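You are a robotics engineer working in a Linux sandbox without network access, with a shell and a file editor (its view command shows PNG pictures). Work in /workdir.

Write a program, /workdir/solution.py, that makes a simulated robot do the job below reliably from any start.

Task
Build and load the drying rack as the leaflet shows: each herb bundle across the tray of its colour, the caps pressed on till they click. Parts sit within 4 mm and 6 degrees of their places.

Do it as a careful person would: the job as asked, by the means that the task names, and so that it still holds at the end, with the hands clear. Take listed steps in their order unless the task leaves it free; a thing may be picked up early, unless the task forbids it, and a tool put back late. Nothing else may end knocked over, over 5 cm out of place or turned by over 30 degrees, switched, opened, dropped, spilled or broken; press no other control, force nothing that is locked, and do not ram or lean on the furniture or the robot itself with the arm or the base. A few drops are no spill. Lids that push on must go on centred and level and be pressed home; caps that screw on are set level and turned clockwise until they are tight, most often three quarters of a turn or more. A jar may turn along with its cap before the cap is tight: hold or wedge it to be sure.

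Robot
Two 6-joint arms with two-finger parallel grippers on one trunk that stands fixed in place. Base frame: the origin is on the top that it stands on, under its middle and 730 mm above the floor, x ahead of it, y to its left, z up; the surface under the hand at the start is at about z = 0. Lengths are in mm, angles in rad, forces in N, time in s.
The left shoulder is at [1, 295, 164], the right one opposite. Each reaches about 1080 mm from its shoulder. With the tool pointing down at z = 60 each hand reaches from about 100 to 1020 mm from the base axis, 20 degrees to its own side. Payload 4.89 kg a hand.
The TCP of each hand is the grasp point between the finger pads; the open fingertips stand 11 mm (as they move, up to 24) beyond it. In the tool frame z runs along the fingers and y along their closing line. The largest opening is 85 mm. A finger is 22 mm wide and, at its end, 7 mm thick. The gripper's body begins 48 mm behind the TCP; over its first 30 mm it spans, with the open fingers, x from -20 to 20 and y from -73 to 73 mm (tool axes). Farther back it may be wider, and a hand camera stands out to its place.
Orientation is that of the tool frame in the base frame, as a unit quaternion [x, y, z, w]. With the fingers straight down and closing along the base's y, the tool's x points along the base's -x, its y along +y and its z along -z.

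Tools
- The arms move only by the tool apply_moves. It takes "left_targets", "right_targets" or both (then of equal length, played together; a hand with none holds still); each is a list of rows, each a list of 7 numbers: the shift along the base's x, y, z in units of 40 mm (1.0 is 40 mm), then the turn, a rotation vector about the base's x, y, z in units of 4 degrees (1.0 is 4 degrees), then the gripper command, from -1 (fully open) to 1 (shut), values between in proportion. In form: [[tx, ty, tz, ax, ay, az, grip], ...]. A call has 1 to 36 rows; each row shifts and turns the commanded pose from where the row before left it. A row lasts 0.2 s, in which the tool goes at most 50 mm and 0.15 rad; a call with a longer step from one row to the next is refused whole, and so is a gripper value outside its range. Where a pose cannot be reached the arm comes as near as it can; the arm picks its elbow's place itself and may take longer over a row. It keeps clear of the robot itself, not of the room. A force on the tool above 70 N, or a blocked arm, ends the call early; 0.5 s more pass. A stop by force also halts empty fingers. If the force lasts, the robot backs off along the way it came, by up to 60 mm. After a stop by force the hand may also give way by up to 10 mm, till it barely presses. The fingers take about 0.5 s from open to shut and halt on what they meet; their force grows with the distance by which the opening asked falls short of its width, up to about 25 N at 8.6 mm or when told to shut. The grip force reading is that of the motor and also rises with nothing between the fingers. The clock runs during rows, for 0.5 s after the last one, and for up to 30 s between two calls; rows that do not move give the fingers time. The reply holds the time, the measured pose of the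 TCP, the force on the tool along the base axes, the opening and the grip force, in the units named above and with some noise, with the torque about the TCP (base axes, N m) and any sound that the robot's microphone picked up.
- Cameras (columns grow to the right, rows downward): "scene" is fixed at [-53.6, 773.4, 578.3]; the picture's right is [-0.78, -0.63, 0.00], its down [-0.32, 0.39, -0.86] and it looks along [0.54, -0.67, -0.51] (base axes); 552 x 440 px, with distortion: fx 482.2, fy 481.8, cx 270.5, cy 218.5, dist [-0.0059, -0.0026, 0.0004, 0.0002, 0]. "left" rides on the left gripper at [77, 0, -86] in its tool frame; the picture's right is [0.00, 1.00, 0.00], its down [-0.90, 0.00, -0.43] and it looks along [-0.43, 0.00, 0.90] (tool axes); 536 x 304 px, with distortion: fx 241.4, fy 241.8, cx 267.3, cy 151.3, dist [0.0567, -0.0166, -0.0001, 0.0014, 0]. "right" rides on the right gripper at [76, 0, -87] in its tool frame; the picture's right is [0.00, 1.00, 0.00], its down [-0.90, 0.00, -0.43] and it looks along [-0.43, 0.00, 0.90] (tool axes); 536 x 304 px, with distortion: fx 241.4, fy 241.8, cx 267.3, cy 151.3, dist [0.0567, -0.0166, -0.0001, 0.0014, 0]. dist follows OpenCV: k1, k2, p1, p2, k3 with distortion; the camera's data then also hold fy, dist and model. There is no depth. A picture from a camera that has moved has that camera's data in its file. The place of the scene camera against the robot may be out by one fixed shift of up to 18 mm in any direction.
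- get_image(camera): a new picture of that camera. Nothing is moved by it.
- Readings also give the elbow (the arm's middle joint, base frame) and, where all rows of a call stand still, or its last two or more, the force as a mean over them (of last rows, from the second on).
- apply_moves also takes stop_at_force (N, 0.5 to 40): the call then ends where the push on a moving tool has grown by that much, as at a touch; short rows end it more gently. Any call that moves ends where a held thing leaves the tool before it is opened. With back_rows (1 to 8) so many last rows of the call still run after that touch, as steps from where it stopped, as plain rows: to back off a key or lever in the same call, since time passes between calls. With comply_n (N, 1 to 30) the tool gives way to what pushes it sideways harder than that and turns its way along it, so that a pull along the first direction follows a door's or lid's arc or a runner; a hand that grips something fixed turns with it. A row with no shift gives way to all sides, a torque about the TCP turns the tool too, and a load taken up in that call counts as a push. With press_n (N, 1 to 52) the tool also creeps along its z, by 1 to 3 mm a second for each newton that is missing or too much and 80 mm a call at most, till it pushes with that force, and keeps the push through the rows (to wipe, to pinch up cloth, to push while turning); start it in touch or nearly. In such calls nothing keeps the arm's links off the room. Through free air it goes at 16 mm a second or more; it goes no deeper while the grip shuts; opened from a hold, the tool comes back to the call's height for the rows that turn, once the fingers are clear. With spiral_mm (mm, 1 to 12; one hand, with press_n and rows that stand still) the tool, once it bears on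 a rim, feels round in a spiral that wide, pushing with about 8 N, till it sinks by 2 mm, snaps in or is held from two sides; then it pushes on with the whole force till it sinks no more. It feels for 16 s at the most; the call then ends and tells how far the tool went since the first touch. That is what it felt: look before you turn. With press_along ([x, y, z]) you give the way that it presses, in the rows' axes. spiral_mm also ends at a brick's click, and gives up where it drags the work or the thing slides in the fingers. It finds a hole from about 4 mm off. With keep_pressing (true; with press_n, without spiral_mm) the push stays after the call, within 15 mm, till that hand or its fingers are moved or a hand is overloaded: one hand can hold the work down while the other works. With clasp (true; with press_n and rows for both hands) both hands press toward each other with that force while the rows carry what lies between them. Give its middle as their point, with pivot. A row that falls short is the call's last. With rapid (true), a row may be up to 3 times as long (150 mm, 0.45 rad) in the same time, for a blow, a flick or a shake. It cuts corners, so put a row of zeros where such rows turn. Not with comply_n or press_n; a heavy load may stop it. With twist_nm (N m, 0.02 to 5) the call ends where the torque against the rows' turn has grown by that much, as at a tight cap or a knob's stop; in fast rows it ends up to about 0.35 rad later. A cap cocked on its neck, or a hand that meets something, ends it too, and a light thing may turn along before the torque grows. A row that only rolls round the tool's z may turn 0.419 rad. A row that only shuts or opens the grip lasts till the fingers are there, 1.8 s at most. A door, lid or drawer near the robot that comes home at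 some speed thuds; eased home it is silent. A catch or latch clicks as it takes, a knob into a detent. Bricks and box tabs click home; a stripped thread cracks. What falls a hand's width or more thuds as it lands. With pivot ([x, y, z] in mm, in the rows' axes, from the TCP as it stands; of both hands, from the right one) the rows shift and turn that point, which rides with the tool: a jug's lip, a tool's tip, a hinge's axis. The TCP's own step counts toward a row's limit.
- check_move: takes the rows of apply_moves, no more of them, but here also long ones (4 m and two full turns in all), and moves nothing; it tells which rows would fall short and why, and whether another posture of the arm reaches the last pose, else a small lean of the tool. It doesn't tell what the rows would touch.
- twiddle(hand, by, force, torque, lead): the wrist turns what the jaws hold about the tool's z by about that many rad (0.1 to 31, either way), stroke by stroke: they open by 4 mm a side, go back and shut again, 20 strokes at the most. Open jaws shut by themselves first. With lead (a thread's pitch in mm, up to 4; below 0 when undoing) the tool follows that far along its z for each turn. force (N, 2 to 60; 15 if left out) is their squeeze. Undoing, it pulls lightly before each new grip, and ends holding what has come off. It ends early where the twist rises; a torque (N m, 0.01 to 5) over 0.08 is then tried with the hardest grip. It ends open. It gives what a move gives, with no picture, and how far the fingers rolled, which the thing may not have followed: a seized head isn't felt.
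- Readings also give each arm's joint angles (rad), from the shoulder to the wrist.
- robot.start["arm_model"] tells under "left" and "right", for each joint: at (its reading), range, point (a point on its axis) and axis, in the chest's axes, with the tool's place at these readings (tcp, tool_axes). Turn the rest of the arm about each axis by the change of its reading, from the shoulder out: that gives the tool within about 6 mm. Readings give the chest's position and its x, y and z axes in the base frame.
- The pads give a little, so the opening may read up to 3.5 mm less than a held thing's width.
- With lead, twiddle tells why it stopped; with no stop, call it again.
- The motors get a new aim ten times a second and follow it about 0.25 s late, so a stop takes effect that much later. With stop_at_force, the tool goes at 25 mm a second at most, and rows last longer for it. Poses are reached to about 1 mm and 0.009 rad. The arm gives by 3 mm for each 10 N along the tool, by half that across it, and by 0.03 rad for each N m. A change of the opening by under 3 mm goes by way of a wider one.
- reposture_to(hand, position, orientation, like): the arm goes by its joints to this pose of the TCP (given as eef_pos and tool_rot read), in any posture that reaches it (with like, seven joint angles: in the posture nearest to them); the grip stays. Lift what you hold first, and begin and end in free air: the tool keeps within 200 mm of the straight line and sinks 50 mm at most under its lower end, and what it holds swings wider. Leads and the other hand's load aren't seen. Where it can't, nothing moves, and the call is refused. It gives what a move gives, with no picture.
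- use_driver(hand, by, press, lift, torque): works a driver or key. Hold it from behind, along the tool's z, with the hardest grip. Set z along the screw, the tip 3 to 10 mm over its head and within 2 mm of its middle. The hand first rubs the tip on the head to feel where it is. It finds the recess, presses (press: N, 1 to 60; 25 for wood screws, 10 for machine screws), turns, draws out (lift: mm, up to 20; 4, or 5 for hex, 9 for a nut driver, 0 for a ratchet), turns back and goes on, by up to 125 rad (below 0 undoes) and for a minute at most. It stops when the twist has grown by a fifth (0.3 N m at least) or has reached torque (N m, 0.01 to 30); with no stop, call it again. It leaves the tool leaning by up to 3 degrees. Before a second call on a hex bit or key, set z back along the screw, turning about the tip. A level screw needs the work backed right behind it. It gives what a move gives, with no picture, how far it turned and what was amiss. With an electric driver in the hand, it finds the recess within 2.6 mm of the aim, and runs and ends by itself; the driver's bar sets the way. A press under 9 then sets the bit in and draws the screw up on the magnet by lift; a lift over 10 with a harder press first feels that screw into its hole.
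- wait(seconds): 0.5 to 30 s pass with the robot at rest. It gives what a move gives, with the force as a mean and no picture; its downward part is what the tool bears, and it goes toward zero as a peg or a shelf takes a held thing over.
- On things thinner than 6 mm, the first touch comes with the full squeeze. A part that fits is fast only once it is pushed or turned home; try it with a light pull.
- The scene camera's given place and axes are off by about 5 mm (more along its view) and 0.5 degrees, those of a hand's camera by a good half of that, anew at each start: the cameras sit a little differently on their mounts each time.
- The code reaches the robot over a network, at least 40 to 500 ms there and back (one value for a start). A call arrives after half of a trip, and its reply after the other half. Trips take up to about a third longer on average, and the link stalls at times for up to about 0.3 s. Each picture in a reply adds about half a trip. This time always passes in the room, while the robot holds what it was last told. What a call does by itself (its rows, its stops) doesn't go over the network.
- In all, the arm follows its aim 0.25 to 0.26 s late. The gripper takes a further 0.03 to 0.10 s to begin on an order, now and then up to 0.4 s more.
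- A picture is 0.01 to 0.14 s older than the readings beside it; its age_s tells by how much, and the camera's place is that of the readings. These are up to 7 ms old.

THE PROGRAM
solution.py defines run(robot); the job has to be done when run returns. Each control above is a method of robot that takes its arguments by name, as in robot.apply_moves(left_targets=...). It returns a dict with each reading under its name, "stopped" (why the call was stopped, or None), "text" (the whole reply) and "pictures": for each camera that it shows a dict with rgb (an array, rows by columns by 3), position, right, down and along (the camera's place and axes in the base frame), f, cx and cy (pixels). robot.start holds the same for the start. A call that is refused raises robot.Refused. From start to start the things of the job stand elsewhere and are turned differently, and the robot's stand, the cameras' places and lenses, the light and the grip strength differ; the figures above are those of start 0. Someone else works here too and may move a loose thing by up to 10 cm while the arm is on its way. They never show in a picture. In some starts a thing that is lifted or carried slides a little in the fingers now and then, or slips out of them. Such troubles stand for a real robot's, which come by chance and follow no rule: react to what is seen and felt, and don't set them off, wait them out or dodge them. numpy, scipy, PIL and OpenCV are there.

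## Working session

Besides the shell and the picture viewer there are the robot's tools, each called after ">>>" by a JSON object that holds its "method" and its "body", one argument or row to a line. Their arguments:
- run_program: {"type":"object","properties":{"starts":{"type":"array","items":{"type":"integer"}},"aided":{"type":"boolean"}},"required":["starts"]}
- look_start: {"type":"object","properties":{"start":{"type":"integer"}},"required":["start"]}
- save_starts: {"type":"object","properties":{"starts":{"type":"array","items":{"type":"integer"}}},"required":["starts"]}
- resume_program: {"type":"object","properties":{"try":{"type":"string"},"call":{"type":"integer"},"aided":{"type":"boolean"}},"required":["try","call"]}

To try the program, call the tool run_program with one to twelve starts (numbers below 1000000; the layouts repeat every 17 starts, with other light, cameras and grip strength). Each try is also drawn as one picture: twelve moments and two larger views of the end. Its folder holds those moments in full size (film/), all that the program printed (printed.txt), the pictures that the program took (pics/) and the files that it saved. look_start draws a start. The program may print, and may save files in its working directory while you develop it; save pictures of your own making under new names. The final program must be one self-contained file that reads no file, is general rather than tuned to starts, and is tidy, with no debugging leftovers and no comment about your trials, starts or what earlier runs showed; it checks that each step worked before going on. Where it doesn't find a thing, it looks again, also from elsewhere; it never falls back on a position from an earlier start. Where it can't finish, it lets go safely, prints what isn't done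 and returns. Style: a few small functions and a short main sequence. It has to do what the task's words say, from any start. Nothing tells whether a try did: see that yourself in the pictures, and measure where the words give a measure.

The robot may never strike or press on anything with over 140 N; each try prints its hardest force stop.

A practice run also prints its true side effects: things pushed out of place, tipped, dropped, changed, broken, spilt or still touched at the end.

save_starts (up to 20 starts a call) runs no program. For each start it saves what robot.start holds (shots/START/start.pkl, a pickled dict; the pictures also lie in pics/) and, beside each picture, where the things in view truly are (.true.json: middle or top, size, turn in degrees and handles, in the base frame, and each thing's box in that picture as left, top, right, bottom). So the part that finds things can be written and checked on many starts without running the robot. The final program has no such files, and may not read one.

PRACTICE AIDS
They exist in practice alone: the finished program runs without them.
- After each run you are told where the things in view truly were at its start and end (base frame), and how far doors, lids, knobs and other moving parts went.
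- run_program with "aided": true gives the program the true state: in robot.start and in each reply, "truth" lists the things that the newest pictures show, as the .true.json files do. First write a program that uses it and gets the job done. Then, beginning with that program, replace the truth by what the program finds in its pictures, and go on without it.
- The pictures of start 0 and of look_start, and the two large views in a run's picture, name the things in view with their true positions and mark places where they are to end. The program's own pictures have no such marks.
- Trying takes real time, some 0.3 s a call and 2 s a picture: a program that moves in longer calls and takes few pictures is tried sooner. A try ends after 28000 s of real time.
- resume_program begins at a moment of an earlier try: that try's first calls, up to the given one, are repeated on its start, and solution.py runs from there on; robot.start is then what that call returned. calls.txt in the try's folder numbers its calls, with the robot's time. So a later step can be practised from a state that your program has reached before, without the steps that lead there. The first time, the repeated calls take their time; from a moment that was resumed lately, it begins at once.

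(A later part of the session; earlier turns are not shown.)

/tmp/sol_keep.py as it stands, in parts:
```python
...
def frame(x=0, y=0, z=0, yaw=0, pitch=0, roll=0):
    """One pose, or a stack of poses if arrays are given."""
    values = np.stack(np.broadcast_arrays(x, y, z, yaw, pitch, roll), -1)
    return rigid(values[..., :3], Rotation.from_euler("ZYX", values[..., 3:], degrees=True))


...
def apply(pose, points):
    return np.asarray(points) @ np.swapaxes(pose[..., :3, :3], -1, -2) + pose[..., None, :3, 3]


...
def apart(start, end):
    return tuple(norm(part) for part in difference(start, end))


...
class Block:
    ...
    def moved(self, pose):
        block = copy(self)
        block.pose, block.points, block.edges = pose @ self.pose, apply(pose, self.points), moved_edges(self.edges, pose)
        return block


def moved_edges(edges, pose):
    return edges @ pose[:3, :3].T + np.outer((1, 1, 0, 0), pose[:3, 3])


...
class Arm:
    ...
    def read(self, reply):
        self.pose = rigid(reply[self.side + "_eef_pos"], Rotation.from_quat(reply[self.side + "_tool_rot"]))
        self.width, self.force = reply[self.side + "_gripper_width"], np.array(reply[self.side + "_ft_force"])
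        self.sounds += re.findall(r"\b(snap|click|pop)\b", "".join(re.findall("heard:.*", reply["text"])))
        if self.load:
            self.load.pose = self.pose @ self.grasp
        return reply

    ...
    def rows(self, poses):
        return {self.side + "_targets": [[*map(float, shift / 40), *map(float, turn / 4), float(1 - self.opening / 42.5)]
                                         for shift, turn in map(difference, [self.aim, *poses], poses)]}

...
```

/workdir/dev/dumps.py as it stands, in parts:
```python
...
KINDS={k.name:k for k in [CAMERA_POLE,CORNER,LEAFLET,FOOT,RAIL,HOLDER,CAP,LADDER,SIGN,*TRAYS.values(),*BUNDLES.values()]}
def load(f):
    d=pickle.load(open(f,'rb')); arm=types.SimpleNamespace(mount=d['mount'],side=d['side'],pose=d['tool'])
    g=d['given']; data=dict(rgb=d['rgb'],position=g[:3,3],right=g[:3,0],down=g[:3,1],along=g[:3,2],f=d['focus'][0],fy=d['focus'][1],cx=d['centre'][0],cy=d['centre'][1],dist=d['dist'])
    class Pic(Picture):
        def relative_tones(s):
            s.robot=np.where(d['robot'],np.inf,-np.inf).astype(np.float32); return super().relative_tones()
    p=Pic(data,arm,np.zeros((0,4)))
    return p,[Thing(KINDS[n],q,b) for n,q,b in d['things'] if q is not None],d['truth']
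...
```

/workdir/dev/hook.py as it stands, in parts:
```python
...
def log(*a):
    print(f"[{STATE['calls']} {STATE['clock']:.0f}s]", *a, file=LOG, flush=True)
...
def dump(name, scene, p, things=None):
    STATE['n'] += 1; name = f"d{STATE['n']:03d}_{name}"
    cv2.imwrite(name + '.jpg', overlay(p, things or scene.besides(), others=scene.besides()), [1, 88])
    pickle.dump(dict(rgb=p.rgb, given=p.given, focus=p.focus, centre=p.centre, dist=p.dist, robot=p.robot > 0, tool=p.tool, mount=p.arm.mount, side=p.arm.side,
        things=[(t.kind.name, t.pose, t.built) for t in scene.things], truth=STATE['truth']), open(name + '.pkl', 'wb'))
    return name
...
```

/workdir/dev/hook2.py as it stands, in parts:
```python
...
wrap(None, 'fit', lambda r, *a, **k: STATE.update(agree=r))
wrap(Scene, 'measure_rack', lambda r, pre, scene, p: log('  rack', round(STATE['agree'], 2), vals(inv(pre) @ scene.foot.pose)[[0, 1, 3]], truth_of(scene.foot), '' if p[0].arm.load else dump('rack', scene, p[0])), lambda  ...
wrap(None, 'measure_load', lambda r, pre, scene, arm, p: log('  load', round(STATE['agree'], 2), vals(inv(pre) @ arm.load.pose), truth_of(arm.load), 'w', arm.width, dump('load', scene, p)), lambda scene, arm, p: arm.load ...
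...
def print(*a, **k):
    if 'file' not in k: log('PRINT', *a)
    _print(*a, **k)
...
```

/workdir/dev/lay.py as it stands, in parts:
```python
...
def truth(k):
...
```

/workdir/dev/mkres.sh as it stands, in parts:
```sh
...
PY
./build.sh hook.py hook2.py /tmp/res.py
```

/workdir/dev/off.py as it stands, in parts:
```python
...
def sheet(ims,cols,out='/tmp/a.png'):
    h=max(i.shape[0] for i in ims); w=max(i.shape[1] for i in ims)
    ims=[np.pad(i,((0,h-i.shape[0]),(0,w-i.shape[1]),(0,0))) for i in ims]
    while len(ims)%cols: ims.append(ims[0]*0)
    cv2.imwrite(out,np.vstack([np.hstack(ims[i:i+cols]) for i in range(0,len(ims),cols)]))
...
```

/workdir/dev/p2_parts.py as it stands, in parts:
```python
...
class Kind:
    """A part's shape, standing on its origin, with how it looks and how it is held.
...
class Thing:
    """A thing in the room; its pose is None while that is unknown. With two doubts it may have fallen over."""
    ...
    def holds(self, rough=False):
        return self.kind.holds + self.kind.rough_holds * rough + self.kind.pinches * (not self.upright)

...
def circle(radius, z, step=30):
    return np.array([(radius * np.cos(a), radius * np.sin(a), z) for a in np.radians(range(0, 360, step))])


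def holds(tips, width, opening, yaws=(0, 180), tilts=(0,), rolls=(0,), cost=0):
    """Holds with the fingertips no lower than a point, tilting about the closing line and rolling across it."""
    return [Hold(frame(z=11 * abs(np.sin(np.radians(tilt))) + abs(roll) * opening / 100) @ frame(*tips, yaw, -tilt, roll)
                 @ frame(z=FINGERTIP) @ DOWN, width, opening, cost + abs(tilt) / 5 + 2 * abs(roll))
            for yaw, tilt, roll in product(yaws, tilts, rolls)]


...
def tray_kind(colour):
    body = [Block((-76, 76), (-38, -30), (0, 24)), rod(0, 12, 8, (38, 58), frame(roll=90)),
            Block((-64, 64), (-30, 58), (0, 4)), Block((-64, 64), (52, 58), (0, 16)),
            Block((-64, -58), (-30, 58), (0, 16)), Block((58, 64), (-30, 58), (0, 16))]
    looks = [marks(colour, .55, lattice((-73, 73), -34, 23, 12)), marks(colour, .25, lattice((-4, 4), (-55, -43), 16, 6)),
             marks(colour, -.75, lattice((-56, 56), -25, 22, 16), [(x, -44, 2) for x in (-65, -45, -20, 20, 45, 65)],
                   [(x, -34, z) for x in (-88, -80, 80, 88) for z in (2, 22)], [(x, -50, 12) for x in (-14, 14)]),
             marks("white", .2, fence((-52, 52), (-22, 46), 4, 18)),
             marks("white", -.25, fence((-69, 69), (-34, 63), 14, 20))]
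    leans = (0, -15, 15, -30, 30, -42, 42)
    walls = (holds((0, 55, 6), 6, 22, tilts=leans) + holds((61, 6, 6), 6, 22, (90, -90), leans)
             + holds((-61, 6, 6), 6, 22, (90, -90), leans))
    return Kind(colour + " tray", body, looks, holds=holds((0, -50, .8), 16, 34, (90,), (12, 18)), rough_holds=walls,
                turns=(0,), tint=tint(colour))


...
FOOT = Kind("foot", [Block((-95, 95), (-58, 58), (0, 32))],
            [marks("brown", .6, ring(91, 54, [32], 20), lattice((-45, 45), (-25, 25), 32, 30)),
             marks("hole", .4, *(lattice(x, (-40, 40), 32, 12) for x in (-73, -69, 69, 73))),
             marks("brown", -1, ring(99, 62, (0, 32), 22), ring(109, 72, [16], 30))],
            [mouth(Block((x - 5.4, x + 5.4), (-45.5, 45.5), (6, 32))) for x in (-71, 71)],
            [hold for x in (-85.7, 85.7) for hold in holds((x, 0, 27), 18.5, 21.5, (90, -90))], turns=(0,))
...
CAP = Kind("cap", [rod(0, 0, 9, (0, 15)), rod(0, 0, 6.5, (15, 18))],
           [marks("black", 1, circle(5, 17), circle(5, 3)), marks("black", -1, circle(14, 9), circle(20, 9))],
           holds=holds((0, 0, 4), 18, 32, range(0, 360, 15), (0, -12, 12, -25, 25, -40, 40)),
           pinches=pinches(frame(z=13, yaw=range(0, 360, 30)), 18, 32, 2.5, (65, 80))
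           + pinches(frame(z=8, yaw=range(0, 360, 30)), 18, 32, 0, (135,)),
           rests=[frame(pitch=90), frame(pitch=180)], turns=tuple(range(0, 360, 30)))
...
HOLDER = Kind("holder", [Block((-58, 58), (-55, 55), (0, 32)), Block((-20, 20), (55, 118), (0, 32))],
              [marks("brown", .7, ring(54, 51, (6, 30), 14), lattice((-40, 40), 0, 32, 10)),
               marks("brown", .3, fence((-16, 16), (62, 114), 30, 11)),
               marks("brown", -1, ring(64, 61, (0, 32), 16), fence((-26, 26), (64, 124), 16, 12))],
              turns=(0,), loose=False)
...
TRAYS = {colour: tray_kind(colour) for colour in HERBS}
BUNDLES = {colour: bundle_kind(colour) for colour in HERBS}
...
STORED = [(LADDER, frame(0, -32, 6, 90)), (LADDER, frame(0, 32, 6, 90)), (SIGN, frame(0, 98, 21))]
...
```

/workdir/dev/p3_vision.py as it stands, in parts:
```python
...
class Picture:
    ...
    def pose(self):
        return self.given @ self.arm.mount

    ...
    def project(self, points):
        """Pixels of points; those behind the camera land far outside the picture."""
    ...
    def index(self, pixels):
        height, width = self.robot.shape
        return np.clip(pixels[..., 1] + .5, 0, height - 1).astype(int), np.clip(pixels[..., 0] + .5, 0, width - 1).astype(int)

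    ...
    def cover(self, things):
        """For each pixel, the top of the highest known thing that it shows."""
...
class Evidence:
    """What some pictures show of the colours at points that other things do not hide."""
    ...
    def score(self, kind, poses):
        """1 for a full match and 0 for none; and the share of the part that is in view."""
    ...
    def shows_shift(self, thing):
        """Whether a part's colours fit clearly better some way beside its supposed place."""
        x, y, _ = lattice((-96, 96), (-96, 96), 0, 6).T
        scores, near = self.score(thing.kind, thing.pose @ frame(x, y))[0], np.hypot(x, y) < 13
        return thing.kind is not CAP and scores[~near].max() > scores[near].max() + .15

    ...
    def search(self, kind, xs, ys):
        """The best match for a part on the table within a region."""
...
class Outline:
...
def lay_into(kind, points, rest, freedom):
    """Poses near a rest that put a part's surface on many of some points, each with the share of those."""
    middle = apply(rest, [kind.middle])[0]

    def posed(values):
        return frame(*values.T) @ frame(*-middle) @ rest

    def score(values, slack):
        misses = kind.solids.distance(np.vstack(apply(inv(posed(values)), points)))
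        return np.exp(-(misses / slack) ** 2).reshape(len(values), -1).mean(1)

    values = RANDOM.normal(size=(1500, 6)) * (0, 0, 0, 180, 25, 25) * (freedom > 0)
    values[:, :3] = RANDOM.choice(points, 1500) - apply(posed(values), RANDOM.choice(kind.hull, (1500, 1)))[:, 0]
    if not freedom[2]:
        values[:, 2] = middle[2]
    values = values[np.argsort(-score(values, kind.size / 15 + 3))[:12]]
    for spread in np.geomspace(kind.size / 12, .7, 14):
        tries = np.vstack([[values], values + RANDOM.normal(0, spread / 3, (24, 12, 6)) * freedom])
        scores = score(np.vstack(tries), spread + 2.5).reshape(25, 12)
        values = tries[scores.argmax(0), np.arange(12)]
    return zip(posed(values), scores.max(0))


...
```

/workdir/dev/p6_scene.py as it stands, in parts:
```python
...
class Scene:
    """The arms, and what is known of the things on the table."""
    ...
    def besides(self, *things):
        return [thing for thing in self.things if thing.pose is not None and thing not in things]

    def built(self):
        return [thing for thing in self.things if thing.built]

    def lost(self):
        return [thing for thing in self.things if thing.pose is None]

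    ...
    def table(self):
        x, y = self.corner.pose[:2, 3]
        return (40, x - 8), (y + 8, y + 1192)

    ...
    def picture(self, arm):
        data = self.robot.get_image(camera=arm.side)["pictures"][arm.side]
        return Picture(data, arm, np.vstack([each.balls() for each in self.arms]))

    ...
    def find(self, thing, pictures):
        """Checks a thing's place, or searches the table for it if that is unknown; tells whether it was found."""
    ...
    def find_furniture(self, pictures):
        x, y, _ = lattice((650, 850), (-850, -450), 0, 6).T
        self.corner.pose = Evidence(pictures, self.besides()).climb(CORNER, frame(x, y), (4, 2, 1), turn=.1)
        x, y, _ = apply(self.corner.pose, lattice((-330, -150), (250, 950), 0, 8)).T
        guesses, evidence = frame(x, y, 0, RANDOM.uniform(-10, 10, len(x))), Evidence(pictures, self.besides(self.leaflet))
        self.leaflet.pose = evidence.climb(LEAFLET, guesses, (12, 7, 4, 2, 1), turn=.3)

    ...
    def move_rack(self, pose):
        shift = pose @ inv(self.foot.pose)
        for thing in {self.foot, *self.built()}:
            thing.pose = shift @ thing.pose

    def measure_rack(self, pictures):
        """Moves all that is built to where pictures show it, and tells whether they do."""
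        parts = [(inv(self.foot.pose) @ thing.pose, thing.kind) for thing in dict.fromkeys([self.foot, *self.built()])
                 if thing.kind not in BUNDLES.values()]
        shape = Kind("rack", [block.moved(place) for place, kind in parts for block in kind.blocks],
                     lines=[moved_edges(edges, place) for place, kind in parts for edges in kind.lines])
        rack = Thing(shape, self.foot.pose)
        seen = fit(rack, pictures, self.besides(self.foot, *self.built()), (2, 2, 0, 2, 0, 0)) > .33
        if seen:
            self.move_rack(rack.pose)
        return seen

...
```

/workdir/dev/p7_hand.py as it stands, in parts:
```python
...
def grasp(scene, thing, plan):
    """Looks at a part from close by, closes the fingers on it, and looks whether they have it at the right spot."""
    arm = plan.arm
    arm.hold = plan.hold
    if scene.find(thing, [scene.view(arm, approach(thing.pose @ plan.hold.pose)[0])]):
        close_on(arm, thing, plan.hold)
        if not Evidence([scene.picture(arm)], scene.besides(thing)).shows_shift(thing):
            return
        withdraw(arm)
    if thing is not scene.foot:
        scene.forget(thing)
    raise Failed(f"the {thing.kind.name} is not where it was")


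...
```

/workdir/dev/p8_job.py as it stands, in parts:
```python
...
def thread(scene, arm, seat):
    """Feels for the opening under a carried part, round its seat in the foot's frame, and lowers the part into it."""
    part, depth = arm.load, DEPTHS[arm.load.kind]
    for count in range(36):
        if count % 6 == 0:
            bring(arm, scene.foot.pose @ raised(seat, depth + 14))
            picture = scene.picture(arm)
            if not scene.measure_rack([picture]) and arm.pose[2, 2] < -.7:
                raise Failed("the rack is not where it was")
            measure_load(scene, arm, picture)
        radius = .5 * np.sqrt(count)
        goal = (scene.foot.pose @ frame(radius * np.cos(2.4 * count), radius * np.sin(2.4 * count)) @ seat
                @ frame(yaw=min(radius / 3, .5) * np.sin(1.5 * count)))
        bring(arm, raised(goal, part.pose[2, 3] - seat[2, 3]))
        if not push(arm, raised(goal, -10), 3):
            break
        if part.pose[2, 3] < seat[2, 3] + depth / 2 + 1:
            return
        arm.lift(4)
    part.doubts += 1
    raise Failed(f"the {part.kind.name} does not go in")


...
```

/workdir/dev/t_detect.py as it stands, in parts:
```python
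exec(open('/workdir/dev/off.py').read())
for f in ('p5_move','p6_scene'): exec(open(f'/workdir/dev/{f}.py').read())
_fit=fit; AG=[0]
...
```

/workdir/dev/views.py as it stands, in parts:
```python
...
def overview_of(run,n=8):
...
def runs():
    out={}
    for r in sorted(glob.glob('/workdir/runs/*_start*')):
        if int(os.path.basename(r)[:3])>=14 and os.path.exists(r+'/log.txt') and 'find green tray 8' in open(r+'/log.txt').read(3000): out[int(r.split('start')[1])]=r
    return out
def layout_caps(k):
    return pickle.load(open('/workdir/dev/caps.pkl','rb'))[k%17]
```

View /tmp/m.png

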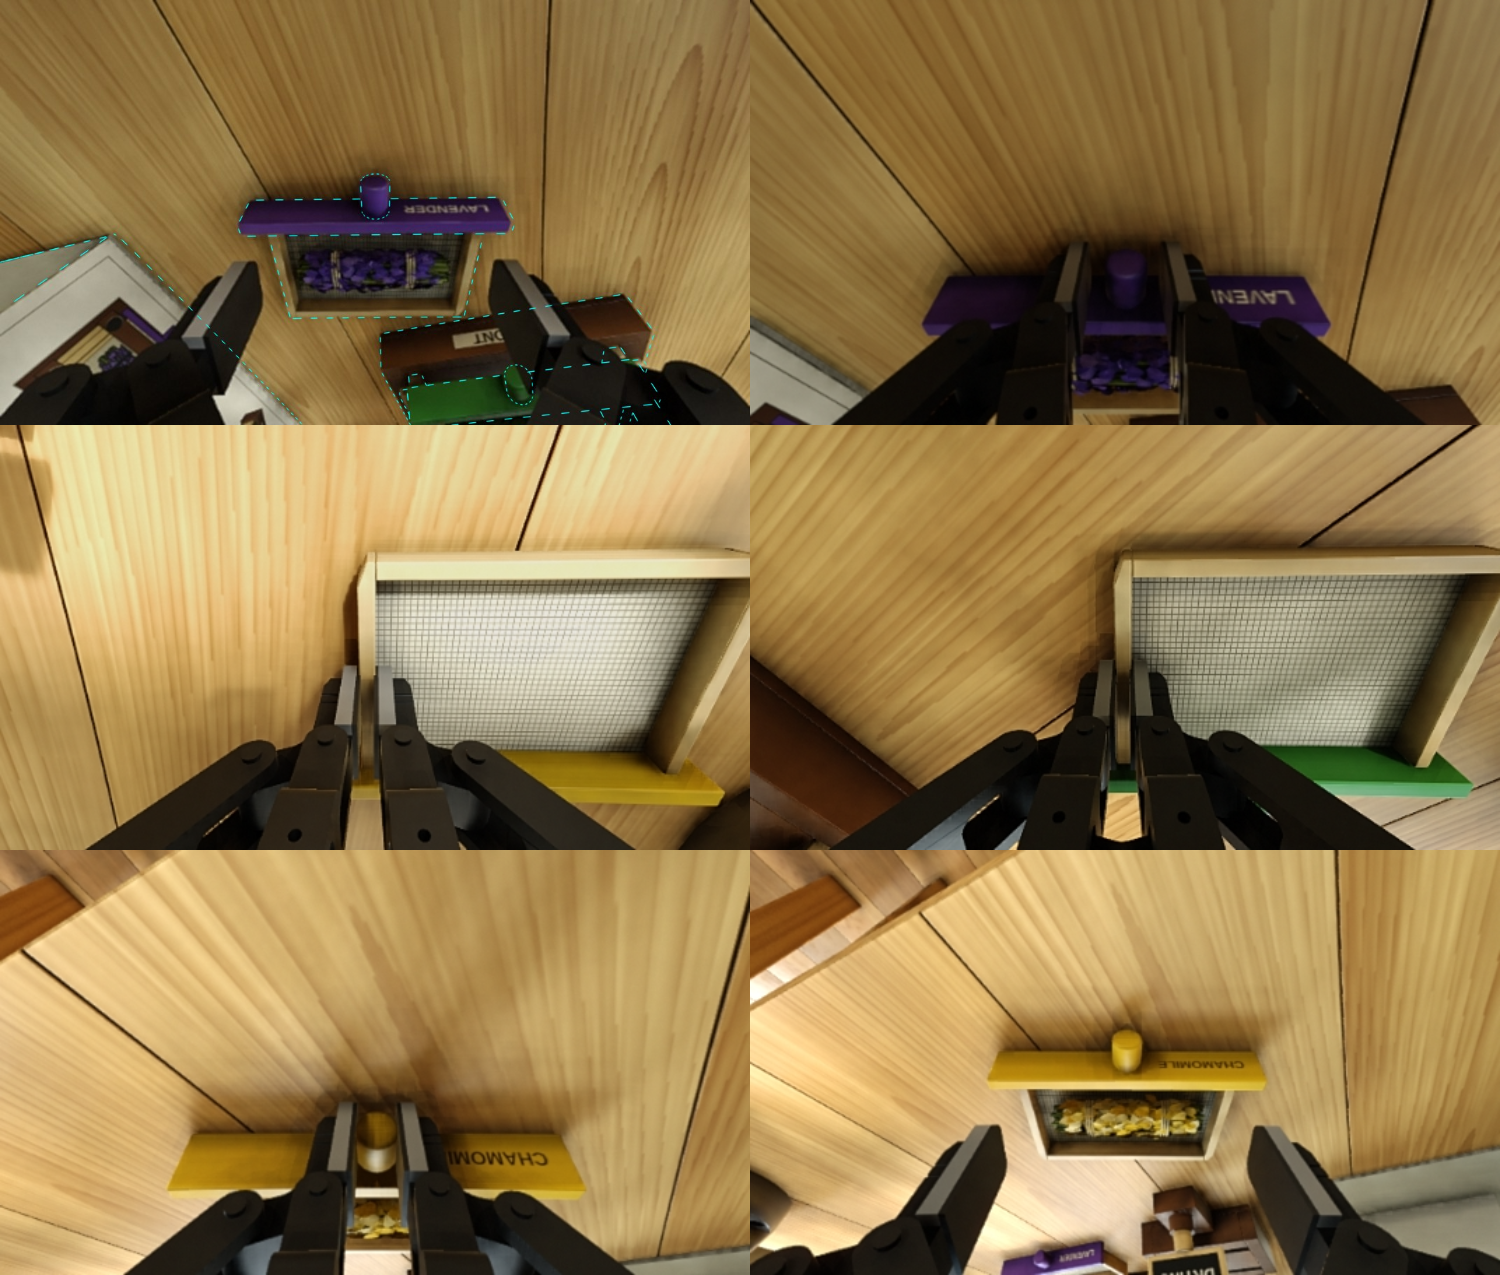

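```bash
cd /workdir/runs; sed -n 18,150p 023_start45/log.txt | cut -c1-210 | awk '/touch 3 True/{n++; if(n>3 && n%9) next} {print}' | head -90; grep -h "  rack " 02[23]*/log.txt | awk '{print $4}' | sort -n | uniq -c | head -30 | tr '\n' ';'
```

```text
[58 99s]   find cap 8 OK [0.46, 1.0] 0.96 [ 206.5 -400.3    0.  -158.9] err [-275.5 -201.3    0. ] yaw 21.1 tilt 0/0 
[86 160s] survey [array([ 1.2,  4.7, -5. , -0.1, -0.2, -0.1]), array([-1.4, -2.3,  2. , -0.2,  0.2, -0.2])] [374.2 -61.4   0.  171.6   0.    0. ] err [ 0.2  0.6 -0. ] yaw -0.4 tilt 0/0
[86 160s] STATE 86_place_foot
[86 160s] STATE 86_clear_round_rack
[86 160s] STATE 86_mount_ladderside
[91 177s]   find ladder side 1 OK  0.71 [438.1  73.1   6.   89.9] err [ 0.1  0.1 -0.5] yaw -0.1 tilt 0/0 d001_find
[97 185s]   grasp ladder side left [  0.    0.  206.5 -90.    0.  180. ] w 9.7
[103 193s]   rack 0.69 [ 0.   0.3 -0.2] err [ 0.1  0.4 -0. ] yaw -0.6 tilt 0/0 
[103 193s]   load 0.8 [ 0.4  0.4 -0.8  0.  -0.1 -0. ] err [-0.2 -0.3 -0.6] yaw -0.3 tilt 0/0 w 9.7 d002_load
[108 200s]   touch 3 True [-71.6   1.1   5.4   0.1   0.1   0.2] [-0.9  0.5  1.2] 9.7
[109 202s]   touch 6 True [-71.5   1.2   5.4   0.3   0.1   0.2] [-0.5  1.   0.3] 9.7
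[111 204s] STATE 111_mount_ladderside
[115 209s]   find ladder side 1 OK  0.66 [438.3 137.1   6.   89.9] err [ 0.3  0.1 -0.5] yaw -0.1 tilt 0/0 d003_find
[120 217s]   grasp ladder side left [  0.    0.  206.5 -90.    0.  180. ] w 10.1
[122 220s]    reply: stopped in row 8 (left hand): the held thing left the tool; the commanded pose is now the measured one
[122 220s] PRINT Trying again: the ladder side slipped out of the fingers
[208 343s]   FALLEN ladder side True [438.  136.6 207.3  90.1  -0.1 180. ] err [  0.1  -0.1 -28.2] yaw 0.1 tilt 180/0 agree 0.66 []
[208 343s]   rack 0.75 [ 0.2 -0.3  0.2] err [-0.1  0.7 -0. ] yaw -0.4 tilt 0/0 d008_rack
[211 376s]   find ladder side 1 OK  0.69 [438.7 135.8 207.3  89.4] err [  0.8  -0.9 -28.2] yaw -0.6 tilt 180/0 d009_find
[216 383s]   grasp ladder side left [  0.  -52.8  53.7 -90.  -70.    0. ] w 10.1
[222 397s]   touch 3 True [-113.1 -467.7   43.8 -135.7    0.2  -90.1] [ 0.9 -0.5  0.5] 10.1
[229 414s]   find ladder side 1 OK  0.61 [553.8 384.5  45.   35.7] err [-16.   22.4   0. ] yaw -0.3 tilt 90/90 d010_find
[234 421s]   grasp ladder side left [  -0.    -8.   213.8  -90.    20.  -180. ] w 9.8
[241 435s]   rack 0.56 [-0.7  1.5 -0.3] err [ 0.4 -0.9  0. ] yaw -0.7 tilt 0/0 
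[241 435s]   load 0.63 [-0.2  0.4 -1.6  0.1  0.1 -0.3] err [ 0.3  1.1 27.3] yaw -0.3 tilt 0/180 w 9.8 d011_load
[243 438s]   touch 3 True [ 70.6  -0.3  33.1 180.    0.1   0.2] [-0.3  0.3  1.8] 9.8
[265 460s]   rack 0.56 [-0.2  0.1  0.1] err [ 0.6 -1.   0. ] yaw -0.6 tilt 0/0 
[265 460s]   load 0.63 [ 0.5 -0.2 -0.5  0.1 -0.  -0.1] err [ 1.1  0.9 26.2] yaw 0.5 tilt 0/180 w 9.8 d012_load
[268 464s]   touch 3 True [  70.9    1.5   36.4 -179.9    0.1   -0.1] [-0.1  0.3 -0.4] 9.8
[292 489s]   rack 0.55 [ 0.3  1.4 -0.1] err [ 1.  -1.3  0. ] yaw -0.7 tilt 0/0 
[292 489s]   load 0.65 [ 0.4  1.4 -0.4 -0.  -0.2  0.4] err [ 0.6  0.  25.7] yaw 0.4 tilt 1/179 w 9.8 d013_load
[304 503s]   touch 3 True [ 70.4  -1.7  36.1 179.7  -0.    0.1] [1.  0.5 0.3] 9.8
[317 515s]   rack 0.57 [ 0.2 -0.6 -0. ] err [ 0.9 -0.7  0. ] yaw -0.7 tilt 0/0 
[317 515s]   load 0.64 [-1.   0.2 -0.3 -0.   0.2 -0. ] err [ 0.4  1.1 25.9] yaw 0.2 tilt 0/179 w 9.8 d014_load
[342 542s]   rack 0.57 [-0.3 -0.2  0. ] err [ 1.2 -0.6  0. ] yaw -0.7 tilt 0/0 
[342 542s]   load 0.64 [-0.2  0.4  0.5  0.1  0.1  0. ] err [ 0.8  1.4 25.7] yaw 0.4 tilt 0/180 w 9.8 d015_load
[344 544s]   touch 3 True [ 72.1   2.   36.4 179.6   0.2   0.1] [-0.2 -0.1  1.1] 9.8
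[367 568s]   rack 0.57 [-0.1 -0.1 -0.1] err [ 1.4 -0.5  0. ] yaw -0.7 tilt 0/0 
[367 568s]   load 0.64 [ 1.1 -1.2  0.   0.  -0.3 -0.2] err [ 0.9  0.7 26.6] yaw 0.6 tilt 0/180 w 9.8 d016_load
[382 585s]   touch 3 True [ 66.5  -2.   36.4 179.9  -0.5   0.2] [0.3 0.7 1.2] 9.8
[389 593s] PRINT Trying again: the ladder side does not go in
[390 595s]   touch 8 False [  67.9    2.4   70.7 -179.6   -0.3   -0. ] [ 1.   1.1 -0.8] 9.8
[391 597s]   touch 8 False [  67.9    2.3  101.3 -179.6   -0.3   -0. ] [-0.6 -0.5 -1.7] 9.8
[399 626s]   touch 3 False [-108.7 -469.8   44.1 -135.8   -0.1  -90.3] [-0.7 -0.4  0.7] 9.8
[488 755s]   FALLEN ladder side True [435.7 549.5  45.   35.1   0.   90. ] err [-0.6  0.8  0. ] yaw 0.1 tilt 90/90 agree 0.55 [('ladder side', [502.0, 455.0, 45.0], 90)]
[488 755s]   rack 0.77 [ 0.9 -1.   0.4] err [0.7 0.7 0. ] yaw -0.4 tilt 0/0 d021_rack
[491 765s]   find ladder side 1 OK  0.7 [435.1 550.2  45.   35. ] err [-1.2  1.5  0. ] yaw 0.0 tilt 90/90 d022_find
[496 772s]   grasp ladder side left [  0.   52.8 107.3  90.   70.  180. ] w 9.8
[502 783s]   rack 0.41 [-0.1 -0.6 -1.1] err [0.9 1.2 0. ] yaw -1.4 tilt 0/0 
[502 783s]   load 0.56 [ 0.2 -0.5 -0.1  0.1 -0.1 -1.1] err [ 0.   1.1 -1.1] yaw 0.6 tilt 1/0 w 9.8 d023_load
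[526 809s]   rack 0.43 [ 0.1 -0.   0. ] err [0.8 1.3 0. ] yaw -1.4 tilt 0/0 
[526 809s]   load 0.56 [ 0.1  0.5  0.   0.1 -0.   0.5] err [ 0.5  0.9 -0.4] yaw 0.5 tilt 1/2 w 9.8 d024_load
[530 814s]   touch 3 True [ 70.    1.1  30.9 179.9  -0.2  -0.1] [0.3 0.6 1.9] 9.8
[551 836s]   rack 0.38 [-0.3 -0.4 -0.4] err [1.1 1.6 0. ] yaw -1.8 tilt 0/0 
[551 836s]   load 0.58 [-0.1  0.6 -0.3  0.  -0.   0.3] err [ 0.2  1.  -1.3] yaw 0.4 tilt 0/2 w 9.8 d025_load
[563 850s]   touch 3 True [ 70.1  -2.   30.7 179.8  -0.2   0.1] [-0.3  0.9  0. ] 9.8
[575 862s]   rack 0.42 [0.3 0.3 0.3] err [0.8 1.4 0. ] yaw -1.5 tilt 0/0 
[575 862s]   load 0.58 [ 0.  -0.3  0.2 -0.  -0.1 -0.4] err [ 0.5  2.  -0.7] yaw 0.2 tilt 0/1 w 9.8 d026_load
[599 888s]   rack 0.42 [-0.1  0.4  0.2] err [ 0.9  1.  -0. ] yaw -1.4 tilt 0/0 
[599 888s]   load 0.58 [ 0.2 -0.5  0.3  0.  -0.1 -0.1] err [ 0.8  0.9 -0.4] yaw 0.7 tilt 0/1 w 9.8 d027_load
[601 891s]   touch 3 True [ 73.3   2.4  32.2 179.6   0.2   0. ] [0.1 0.8 0.1] 9.8
[624 914s]   rack 0.42 [ 0.3 -0.2 -0.1] err [ 0.6  1.2 -0. ] yaw -1.5 tilt 0/0 
[624 914s]   load 0.58 [-0.  -0.7  0.1 -0.  -0.1 -0.3] err [-0.2  1.3 -0.8] yaw 0.7 tilt 0/1 w 9.8 d028_load
[645 938s]   touch 3 True [ 68.5  -1.1  31.  179.9   0.   -0.5] [0.5 0.1 0.1] 9.8
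[653 946s] PRINT Trying again: the ladder side does not go in
[654 949s]   touch 8 False [  68.7    2.5   64.8 -179.8   -0.2    0. ] [ 0.4  0.2 -0.6] 9.8
[655 951s]   touch 8 False [  68.7    2.5   94.6 -179.8   -0.2    0.1] [-0.3 -0.4 -0.1] 9.8
[750 1096s]   FALLEN ladder side True [436.3 549.6  45.   35.2   0.   90. ] err [0.4 0.1 0. ] yaw 0.2 tilt 90/90 agree 0.56 [('ladder side', [502.0, 456.0, 45.0], 90)]
[750 1096s]   rack 0.76 [0.  0.6 1.1] err [0.5 0.6 0. ] yaw -0.3 tilt 0/0 d033_rack
      1 0.25;      4 0.38;      3 0.39;      1 0.4;      1 0.41;      5 0.42;      1 0.43;      3 0.44;      5 0.46;      1 0.47;      4 0.48;      2 0.49;      8 0.5;      4 0.51;      6 0.52;      4 0.53;      8 0.54;      8 0.55;     10 0.56;     12 0.57;     12 0.58;     17 0.59;     16 0.6;     11 0.61;     15 0.62;     22 0.63;     17 0.64;     21 0.65;     16 0.66;     19 0.67;
```

```bash
cd /workdir/dev; export OMP_NUM_THREADS=1 OPENBLAS_NUM_THREADS=1; python3 - <<'E'
import re
def sub(f,a,b):
    s=open(f).read(); assert s.count(a)==1,(f,a,s.count(a)); open(f,'w').write(s.replace(a,b))
sub('p2_parts.py','holds((0, -50, .8), 16','holds((0, -50, 1.8), 16')
sub('p8_job.py','frame(yaw=min(radius / 3, .5) * np.sin(1.5 * count))','frame(yaw=radius / 3 * np.sin(1.5 * count))')
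sub('p3_vision.py','''        scores = score(np.vstack(tries), spread + 2.5).reshape(25, 12)
''','''        tries[..., 4:] = np.clip(tries[..., 4:], -50, 50)
        scores = score(np.vstack(tries), spread + 2.5).reshape(25, 12)
''')
sub('p7_hand.py','''        if not Evidence([scene.picture(arm)], scene.besides(thing)).shows_shift(thing):
''','''        if thing.kind in TRAYS.values() or not Evidence([scene.picture(arm)], scene.besides(thing)).shows_shift(thing):
''')
s=open('p6_scene.py').read(); i=s.index('    def measure_rack')
s=s[:i]+'''    def measure_rack(self, pictures, *guesses):
        """Moves all that is built to where pictures show it, near its place or a guess; tells whether they do."""
        parts = [(inv(self.foot.pose) @ thing.pose, thing.kind) for thing in dict.fromkeys([self.foot, *self.built()])
                 if thing.kind not in BUNDLES.values()]
        shape = Kind("rack", [block.moved(place) for place, kind in parts for block in kind.blocks],
                     lines=[moved_edges(edges, place) for place, kind in parts for edges in kind.lines])
        racks = [Thing(shape, pose) for pose in (self.foot.pose, *guesses)]
        shares = [fit(rack, pictures, self.besides(self.foot, *self.built()), (2, 2, 0, 2, 0, 0)) for rack in racks]
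        if max(shares) > .33:
            self.move_rack(racks[np.argmax(shares)].pose)
        return max(shares) > .33

    def find_rack(self, pictures):
        """Follows the rack if it has been shifted as a whole."""
        found = Evidence(pictures, self.besides(self.foot, *self.built())).search(FOOT, *self.table())
        self.measure_rack(pictures, min(found, found @ frame(yaw=180), key=lambda pose: apart(pose, self.foot.pose)[1]))
'''
open('p6_scene.py','w').write(s)
for f in('hook.py','hook2.py'):
    s=open(f).read()
    s=s.replace("lambda r, pre, scene, p: log('  rack'","lambda r, pre, scene, p, *g: log('  rack'").replace("lambda scene, p: scene.foot.pose","lambda scene, p, *g: scene.foot.pose"); open(f,'w').write(s)
E
cat > t_lights.py <<'E'
"""detection over the recorded lights: t_lights.py out.pkl starts..."""
exec(open('/workdir/dev/views.py').read())
for f in ('p5_move','p6_scene'): exec(open(f'/workdir/dev/{f}.py').read())
_fit=fit; AG=[0]
def fit(*a,**k): AG[0]=_fit(*a,**k); return AG[0]
R=runs(); rows=[]
_confirm=Scene.confirm
def confirm(s,t,P,e):
    AG[0]=0; ok=_confirm(s,t,P,e); (c,),(seen,)=Evidence(P,s.besides(t)).score(t.kind,t.pose[None])
    if t.kind is CAP: d=norm(layout_caps(k)-t.pose[:2,3],axis=1).min(); er=np.array([d,0,0])
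    else: er=err(t,T)
    rows.append((k,t.kind.name,ok,c,seen,AG[0],norm(er[:2]),abs(er[2]),t.pose)); return ok
Scene.confirm=confirm
for k in [int(a) for a in sys.argv[2:]]:
    P=overview_of(R[k]); T=truth(k)
    class Rb: start=pickle.load(open(f'/workdir/shots/0/start.pkl','rb'))
    sc=Scene(Rb); sc.find_furniture(P); sc.things.append(Thing(CAP))
    for t in (sc.corner,sc.leaflet): er=err(t,T); rows.append((k,t.kind.name,True,1,1,1,norm(er[:2]),abs(er[2]),t.pose))
    for t in sc.lost():
        if sc.find(t,P) and t.kind is HOLDER: sc.things+=[Thing(kk,t.pose@pl) for kk,pl in STORED]
    pickle.dump(rows,open(sys.argv[1],'wb'))
E
cat > lights.sh <<'E'
export OMP_NUM_THREADS=1 OPENBLAS_NUM_THREADS=1
A=(); B=(); i=0; for k in "$@"; do if ((i++%2)); then A+=($k); else B+=($k); fi; done
(python3 t_lights.py /tmp/l1.pkl ${A[@]} & python3 t_lights.py /tmp/l2.pkl ${B[@]}; wait); python3 lights_report.py
E
cat > lights_report.py <<'E'
import pickle,numpy as np
np.set_printoptions(precision=2,suppress=True,linewidth=200)
R=pickle.load(open('/tmp/l1.pkl','rb'))+pickle.load(open('/tmp/l2.pkl','rb'))
K=sorted({r[0] for r in R})
for n in dict.fromkeys(r[1] for r in R):
    A=np.array([r[2:8] for r in R if r[1]==n],float); ks=np.array([r[0] for r in R if r[1]==n]); good=(A[:,4]<(25 if n in('leaflet','corner of the room') else 8))&(A[:,5]<8)
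    print(f"{n:18s} found {int((good&(A[:,0]>0)).sum())}/{len(K)*{'cap':4,'top rail':2}.get(n,1)} col {np.percentile(A[good,1],[0,5,50])} seen {A[good,2].min():.2f} edges {np.percentile(A[good,3],[0,5,50])} err {A[good,4].max():.1f} {A[good,5].max():.1f} worst {ks[good][np.argsort(A[good,1])[:3]]}")
    for a,k in zip(A[good&(A[:,0]==0)],ks[good&(A[:,0]==0)]): print('     rejected true',k,a[1:])
    for a,k in zip(A[~good&(A[:,0]>0)],ks[~good&(A[:,0]>0)]): print('     ACCEPTED FALSE',k,a[1:])
    F=A[~good&(A[:,0]==0)]
    if len(F): print('     false: best by colour',F[np.argsort(-F[:,1])[:5],1:4].tolist().__repr__()[:0],*F[np.argsort(-F[:,1])[:5],1:4],' by edges',*F[np.argsort(-F[:,3])[:4],1:4])
E
time bash lights.sh 0 1 2 3 4 5 6 7 8 9 10 11 12 13 14 15 16 17 18 19 21 23 25 27 28 30 31 32 33 34 37 38 39 40 41 43 44 45 46 47 48 55
```

```text
corner of the room found 42/42 col [1. 1. 1.] seen 1.00 edges [1. 1. 1.] err 7.6 0.7 worst [1 3 5]
leaflet            found 26/42 col [1. 1. 1.] seen 1.00 edges [1. 1. 1.] err 24.2 0.7 worst [1 3 5]
     ACCEPTED FALSE 9 [ 1.    1.    1.   95.47  2.54]
     ACCEPTED FALSE 11 [ 1.    1.    1.   60.37  4.15]
     ACCEPTED FALSE 15 [ 1.    1.    1.   30.31  3.19]
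     ACCEPTED FALSE 19 [ 1.    1.    1.   82.68  0.52]
     ACCEPTED FALSE 23 [ 1.    1.    1.   85.53  0.28]
     ACCEPTED FALSE 32 [ 1.    1.    1.   29.43  3.02]
     ACCEPTED FALSE 40 [ 1.    1.    1.   85.47  0.18]
     ACCEPTED FALSE 43 [ 1.    1.    1.   96.68  2.28]
     ACCEPTED FALSE 45 [ 1.    1.    1.   63.37  4.24]
     ACCEPTED FALSE 2 [ 1.    1.    1.   79.71  0.56]
     ACCEPTED FALSE 6 [ 1.    1.    1.   88.73  0.12]
     ACCEPTED FALSE 12 [ 1.    1.    1.   28.76  0.53]
     ACCEPTED FALSE 16 [ 1.    1.    1.   27.06  1.82]
     ACCEPTED FALSE 28 [ 1.    1.    1.   59.61  4.09]
     ACCEPTED FALSE 33 [ 1.    1.    1.   28.62  1.35]
     ACCEPTED FALSE 46 [ 1.    1.    1.   29.36  0.71]
green tray         found 42/42 col [0.69 0.76 0.82] seen 1.00 edges [0.16 0.16 0.25] err 2.8 1.1 worst [27  5 39]
yellow tray        found 42/42 col [0.62 0.68 0.79] seen 1.00 edges [0.19 0.24 0.32] err 3.0 0.6 worst [45 25  7]
red tray           found 42/42 col [0.64 0.65 0.77] seen 0.99 edges [0.13 0.17 0.26] err 2.6 0.9 worst [ 8 23 30]
purple tray        found 42/42 col [0.71 0.76 0.81] seen 1.00 edges [0.12 0.16 0.25] err 2.1 0.8 worst [ 7 47 37]
mint bundle        found 42/42 col [0.9  0.93 0.95] seen 1.00 edges [0. 0. 0.] err 5.6 2.1 worst [14 31 37]
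chamomile bundle   found 42/42 col [0.69 0.72 0.83] seen 1.00 edges [0. 0. 0.] err 4.1 1.7 worst [34 46 31]
rose bundle        found 42/42 col [0.58 0.62 0.68] seen 1.00 edges [0. 0. 0.] err 5.3 2.1 worst [37  4  3]
lavender bundle    found 42/42 col [0.64 0.67 0.74] seen 1.00 edges [0. 0. 0.] err 4.8 1.7 worst [ 7  4 31]
foot               found 42/42 col [0.5  0.63 0.78] seen 1.00 edges [0.43 0.55 0.65] err 2.0 0.8 worst [43  8 19]
top rail           found 84/84 col [0.78 0.85 0.94] seen 1.00 edges [0.5  0.57 0.76] err 2.4 0.6 worst [32 15 43]
holder             found 42/42 col [0.59 0.7  0.78] seen 0.88 edges [0.34 0.37 0.49] err 1.7 0.9 worst [43 41  2]
cap                found 164/168 col [0.29 0.46 0.7 ] seen 1.00 edges [0.61 0.66 0.82] err 3.4 0.0 worst [45 34 34]
     rejected true 34 [0.32 1.   0.82 1.07 0.  ]
     rejected true 34 [0.3  1.   0.83 1.06 0.  ]
     rejected true 45 [0.32 1.   0.96 3.21 0.  ]
     rejected true 45 [0.29 1.   0.96 3.11 0.  ]
     ACCEPTED FALSE 30 [  0.49   0.58   0.69 348.77   0.  ]
     ACCEPTED FALSE 32 [  0.51   0.54   0.79 411.65   0.  ]
     ACCEPTED FALSE 2 [  0.54   0.54   0.55 104.2    0.  ]
     ACCEPTED FALSE 18 [  0.62   0.67   0.79 288.18   0.  ]
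     ACCEPTED FALSE 21 [  0.65   0.67   0.71 152.21   0.  ]
     ACCEPTED FALSE 39 [  0.44   0.62   0.62 495.75   0.  ]
     false: best by colour  [0.62 1.   0.  ] [0.6  0.58 0.54] [0.58 0.58 0.5 ] [0.55 0.71 0.51] [0.53 0.58 0.45]  by edges [0.39 0.58 0.84] [-0.    0.17  0.66] [0.29 0.38 0.66] [0.14 0.29 0.65]
real	4m20.814s
user	8m2.819s
sys	0m9.420s
```

```bash
cd /workdir/dev; export OMP_NUM_THREADS=1 OPENBLAS_NUM_THREADS=1; cat > /tmp/t3.py <<'E'
exec(open('/workdir/dev/views.py').read())
R=runs(); L=pickle.load(open('/tmp/l1.pkl','rb'))+pickle.load(open('/tmp/l2.pkl','rb')); tiles=[]
for r in L:
    if r[1]=='cap' and ((r[2] and r[6]>8) or (r[6]>8 and r[3]>.57)):
        P=overview_of(R[r[0]]); D=[Thing(KINDS[q[1]],q[8]) for q in L if q[0]==r[0] and q[2] and q[1]!='cap']; best=None
        for p in P:
            u=p.project(apply(r[8],[(0,0,9)]))[0]; i=p.index(u)
            if p.cover(D)[i]<8 and (best is None or p.shares[i][6]>best[0]): best=p.shares[i][6],p,u
        if best is None: continue
        _,p,u=best; im=cv2.resize(cv2.getRectSubPix(np.ascontiguousarray(p.rgb[...,::-1]),(100,100),tuple(map(float,u))),None,fx=3,fy=3); cv2.circle(im,(150,150),25,(255,255,0)); cv2.putText(im,f'{r[0]} {r[8][:2,3].round()}',(3,15),0,.5,(255,255,0)); tiles.append(im)
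sheet(tiles,5,'/tmp/m.png')
E
python3 /tmp/t3.py
```

```text
(no output)
```

View /tmp/m.png

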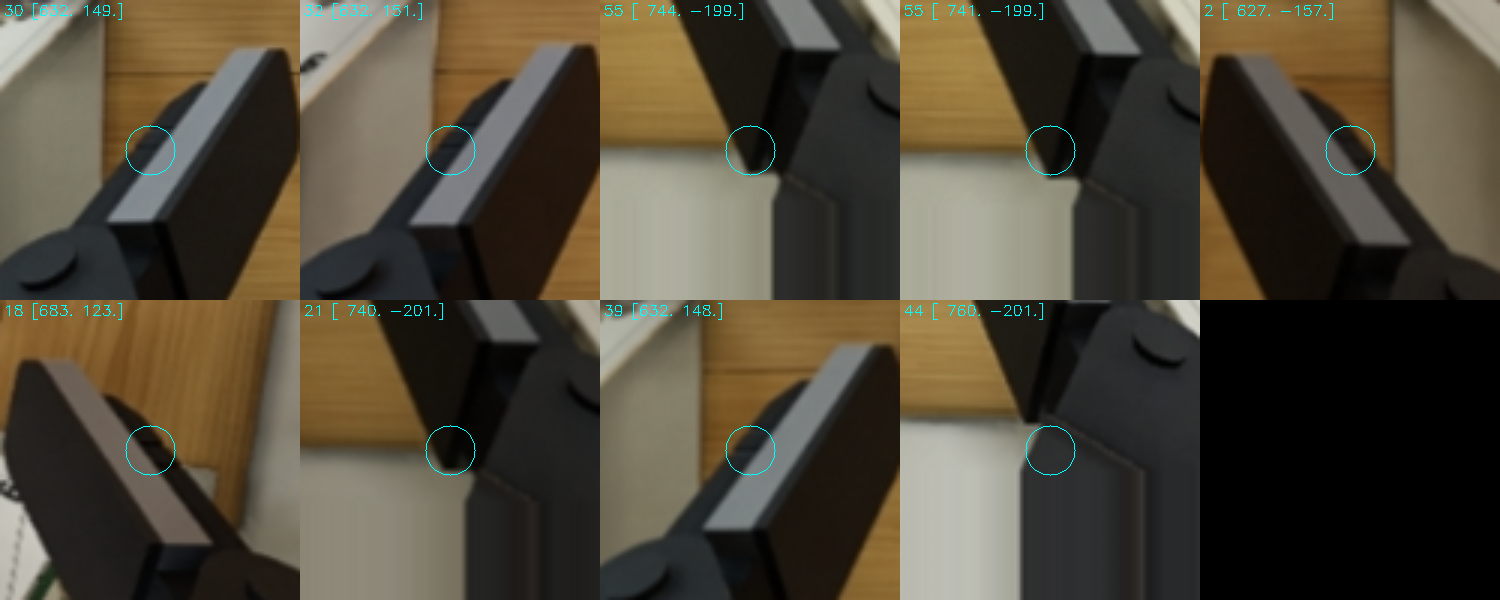

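```bash
cd /workdir/dev; export OMP_NUM_THREADS=1 OPENBLAS_NUM_THREADS=1; cat > /tmp/t4.py <<'E'
exec(open('/workdir/dev/views.py').read())
R=runs(); tiles=[]
def show(p):
    im=cv2.resize((255*(p.rgb[...,::-1]/255.)**.6).astype(np.uint8),None,fx=2,fy=2); m=cv2.resize(np.uint8(p.robot>0),None,fx=2,fy=2,interpolation=0)
    cv2.drawContours(im,cv2.findContours(m,cv2.RETR_LIST,cv2.CHAIN_APPROX_NONE)[0],-1,(0,255,0),1); return im[300:]
tiles=[show(overview_of(R[30])[4]),show(overview_of(R[55])[0])]
for f in ('023_start41/d002_load','023_start41/d010_load'): tiles.append(show(load(f'/workdir/runs/{f}.pkl')[0]))
sheet(tiles,1,'/tmp/m.png')
E
python3 /tmp/t4.py
```

```text
(no output)
```

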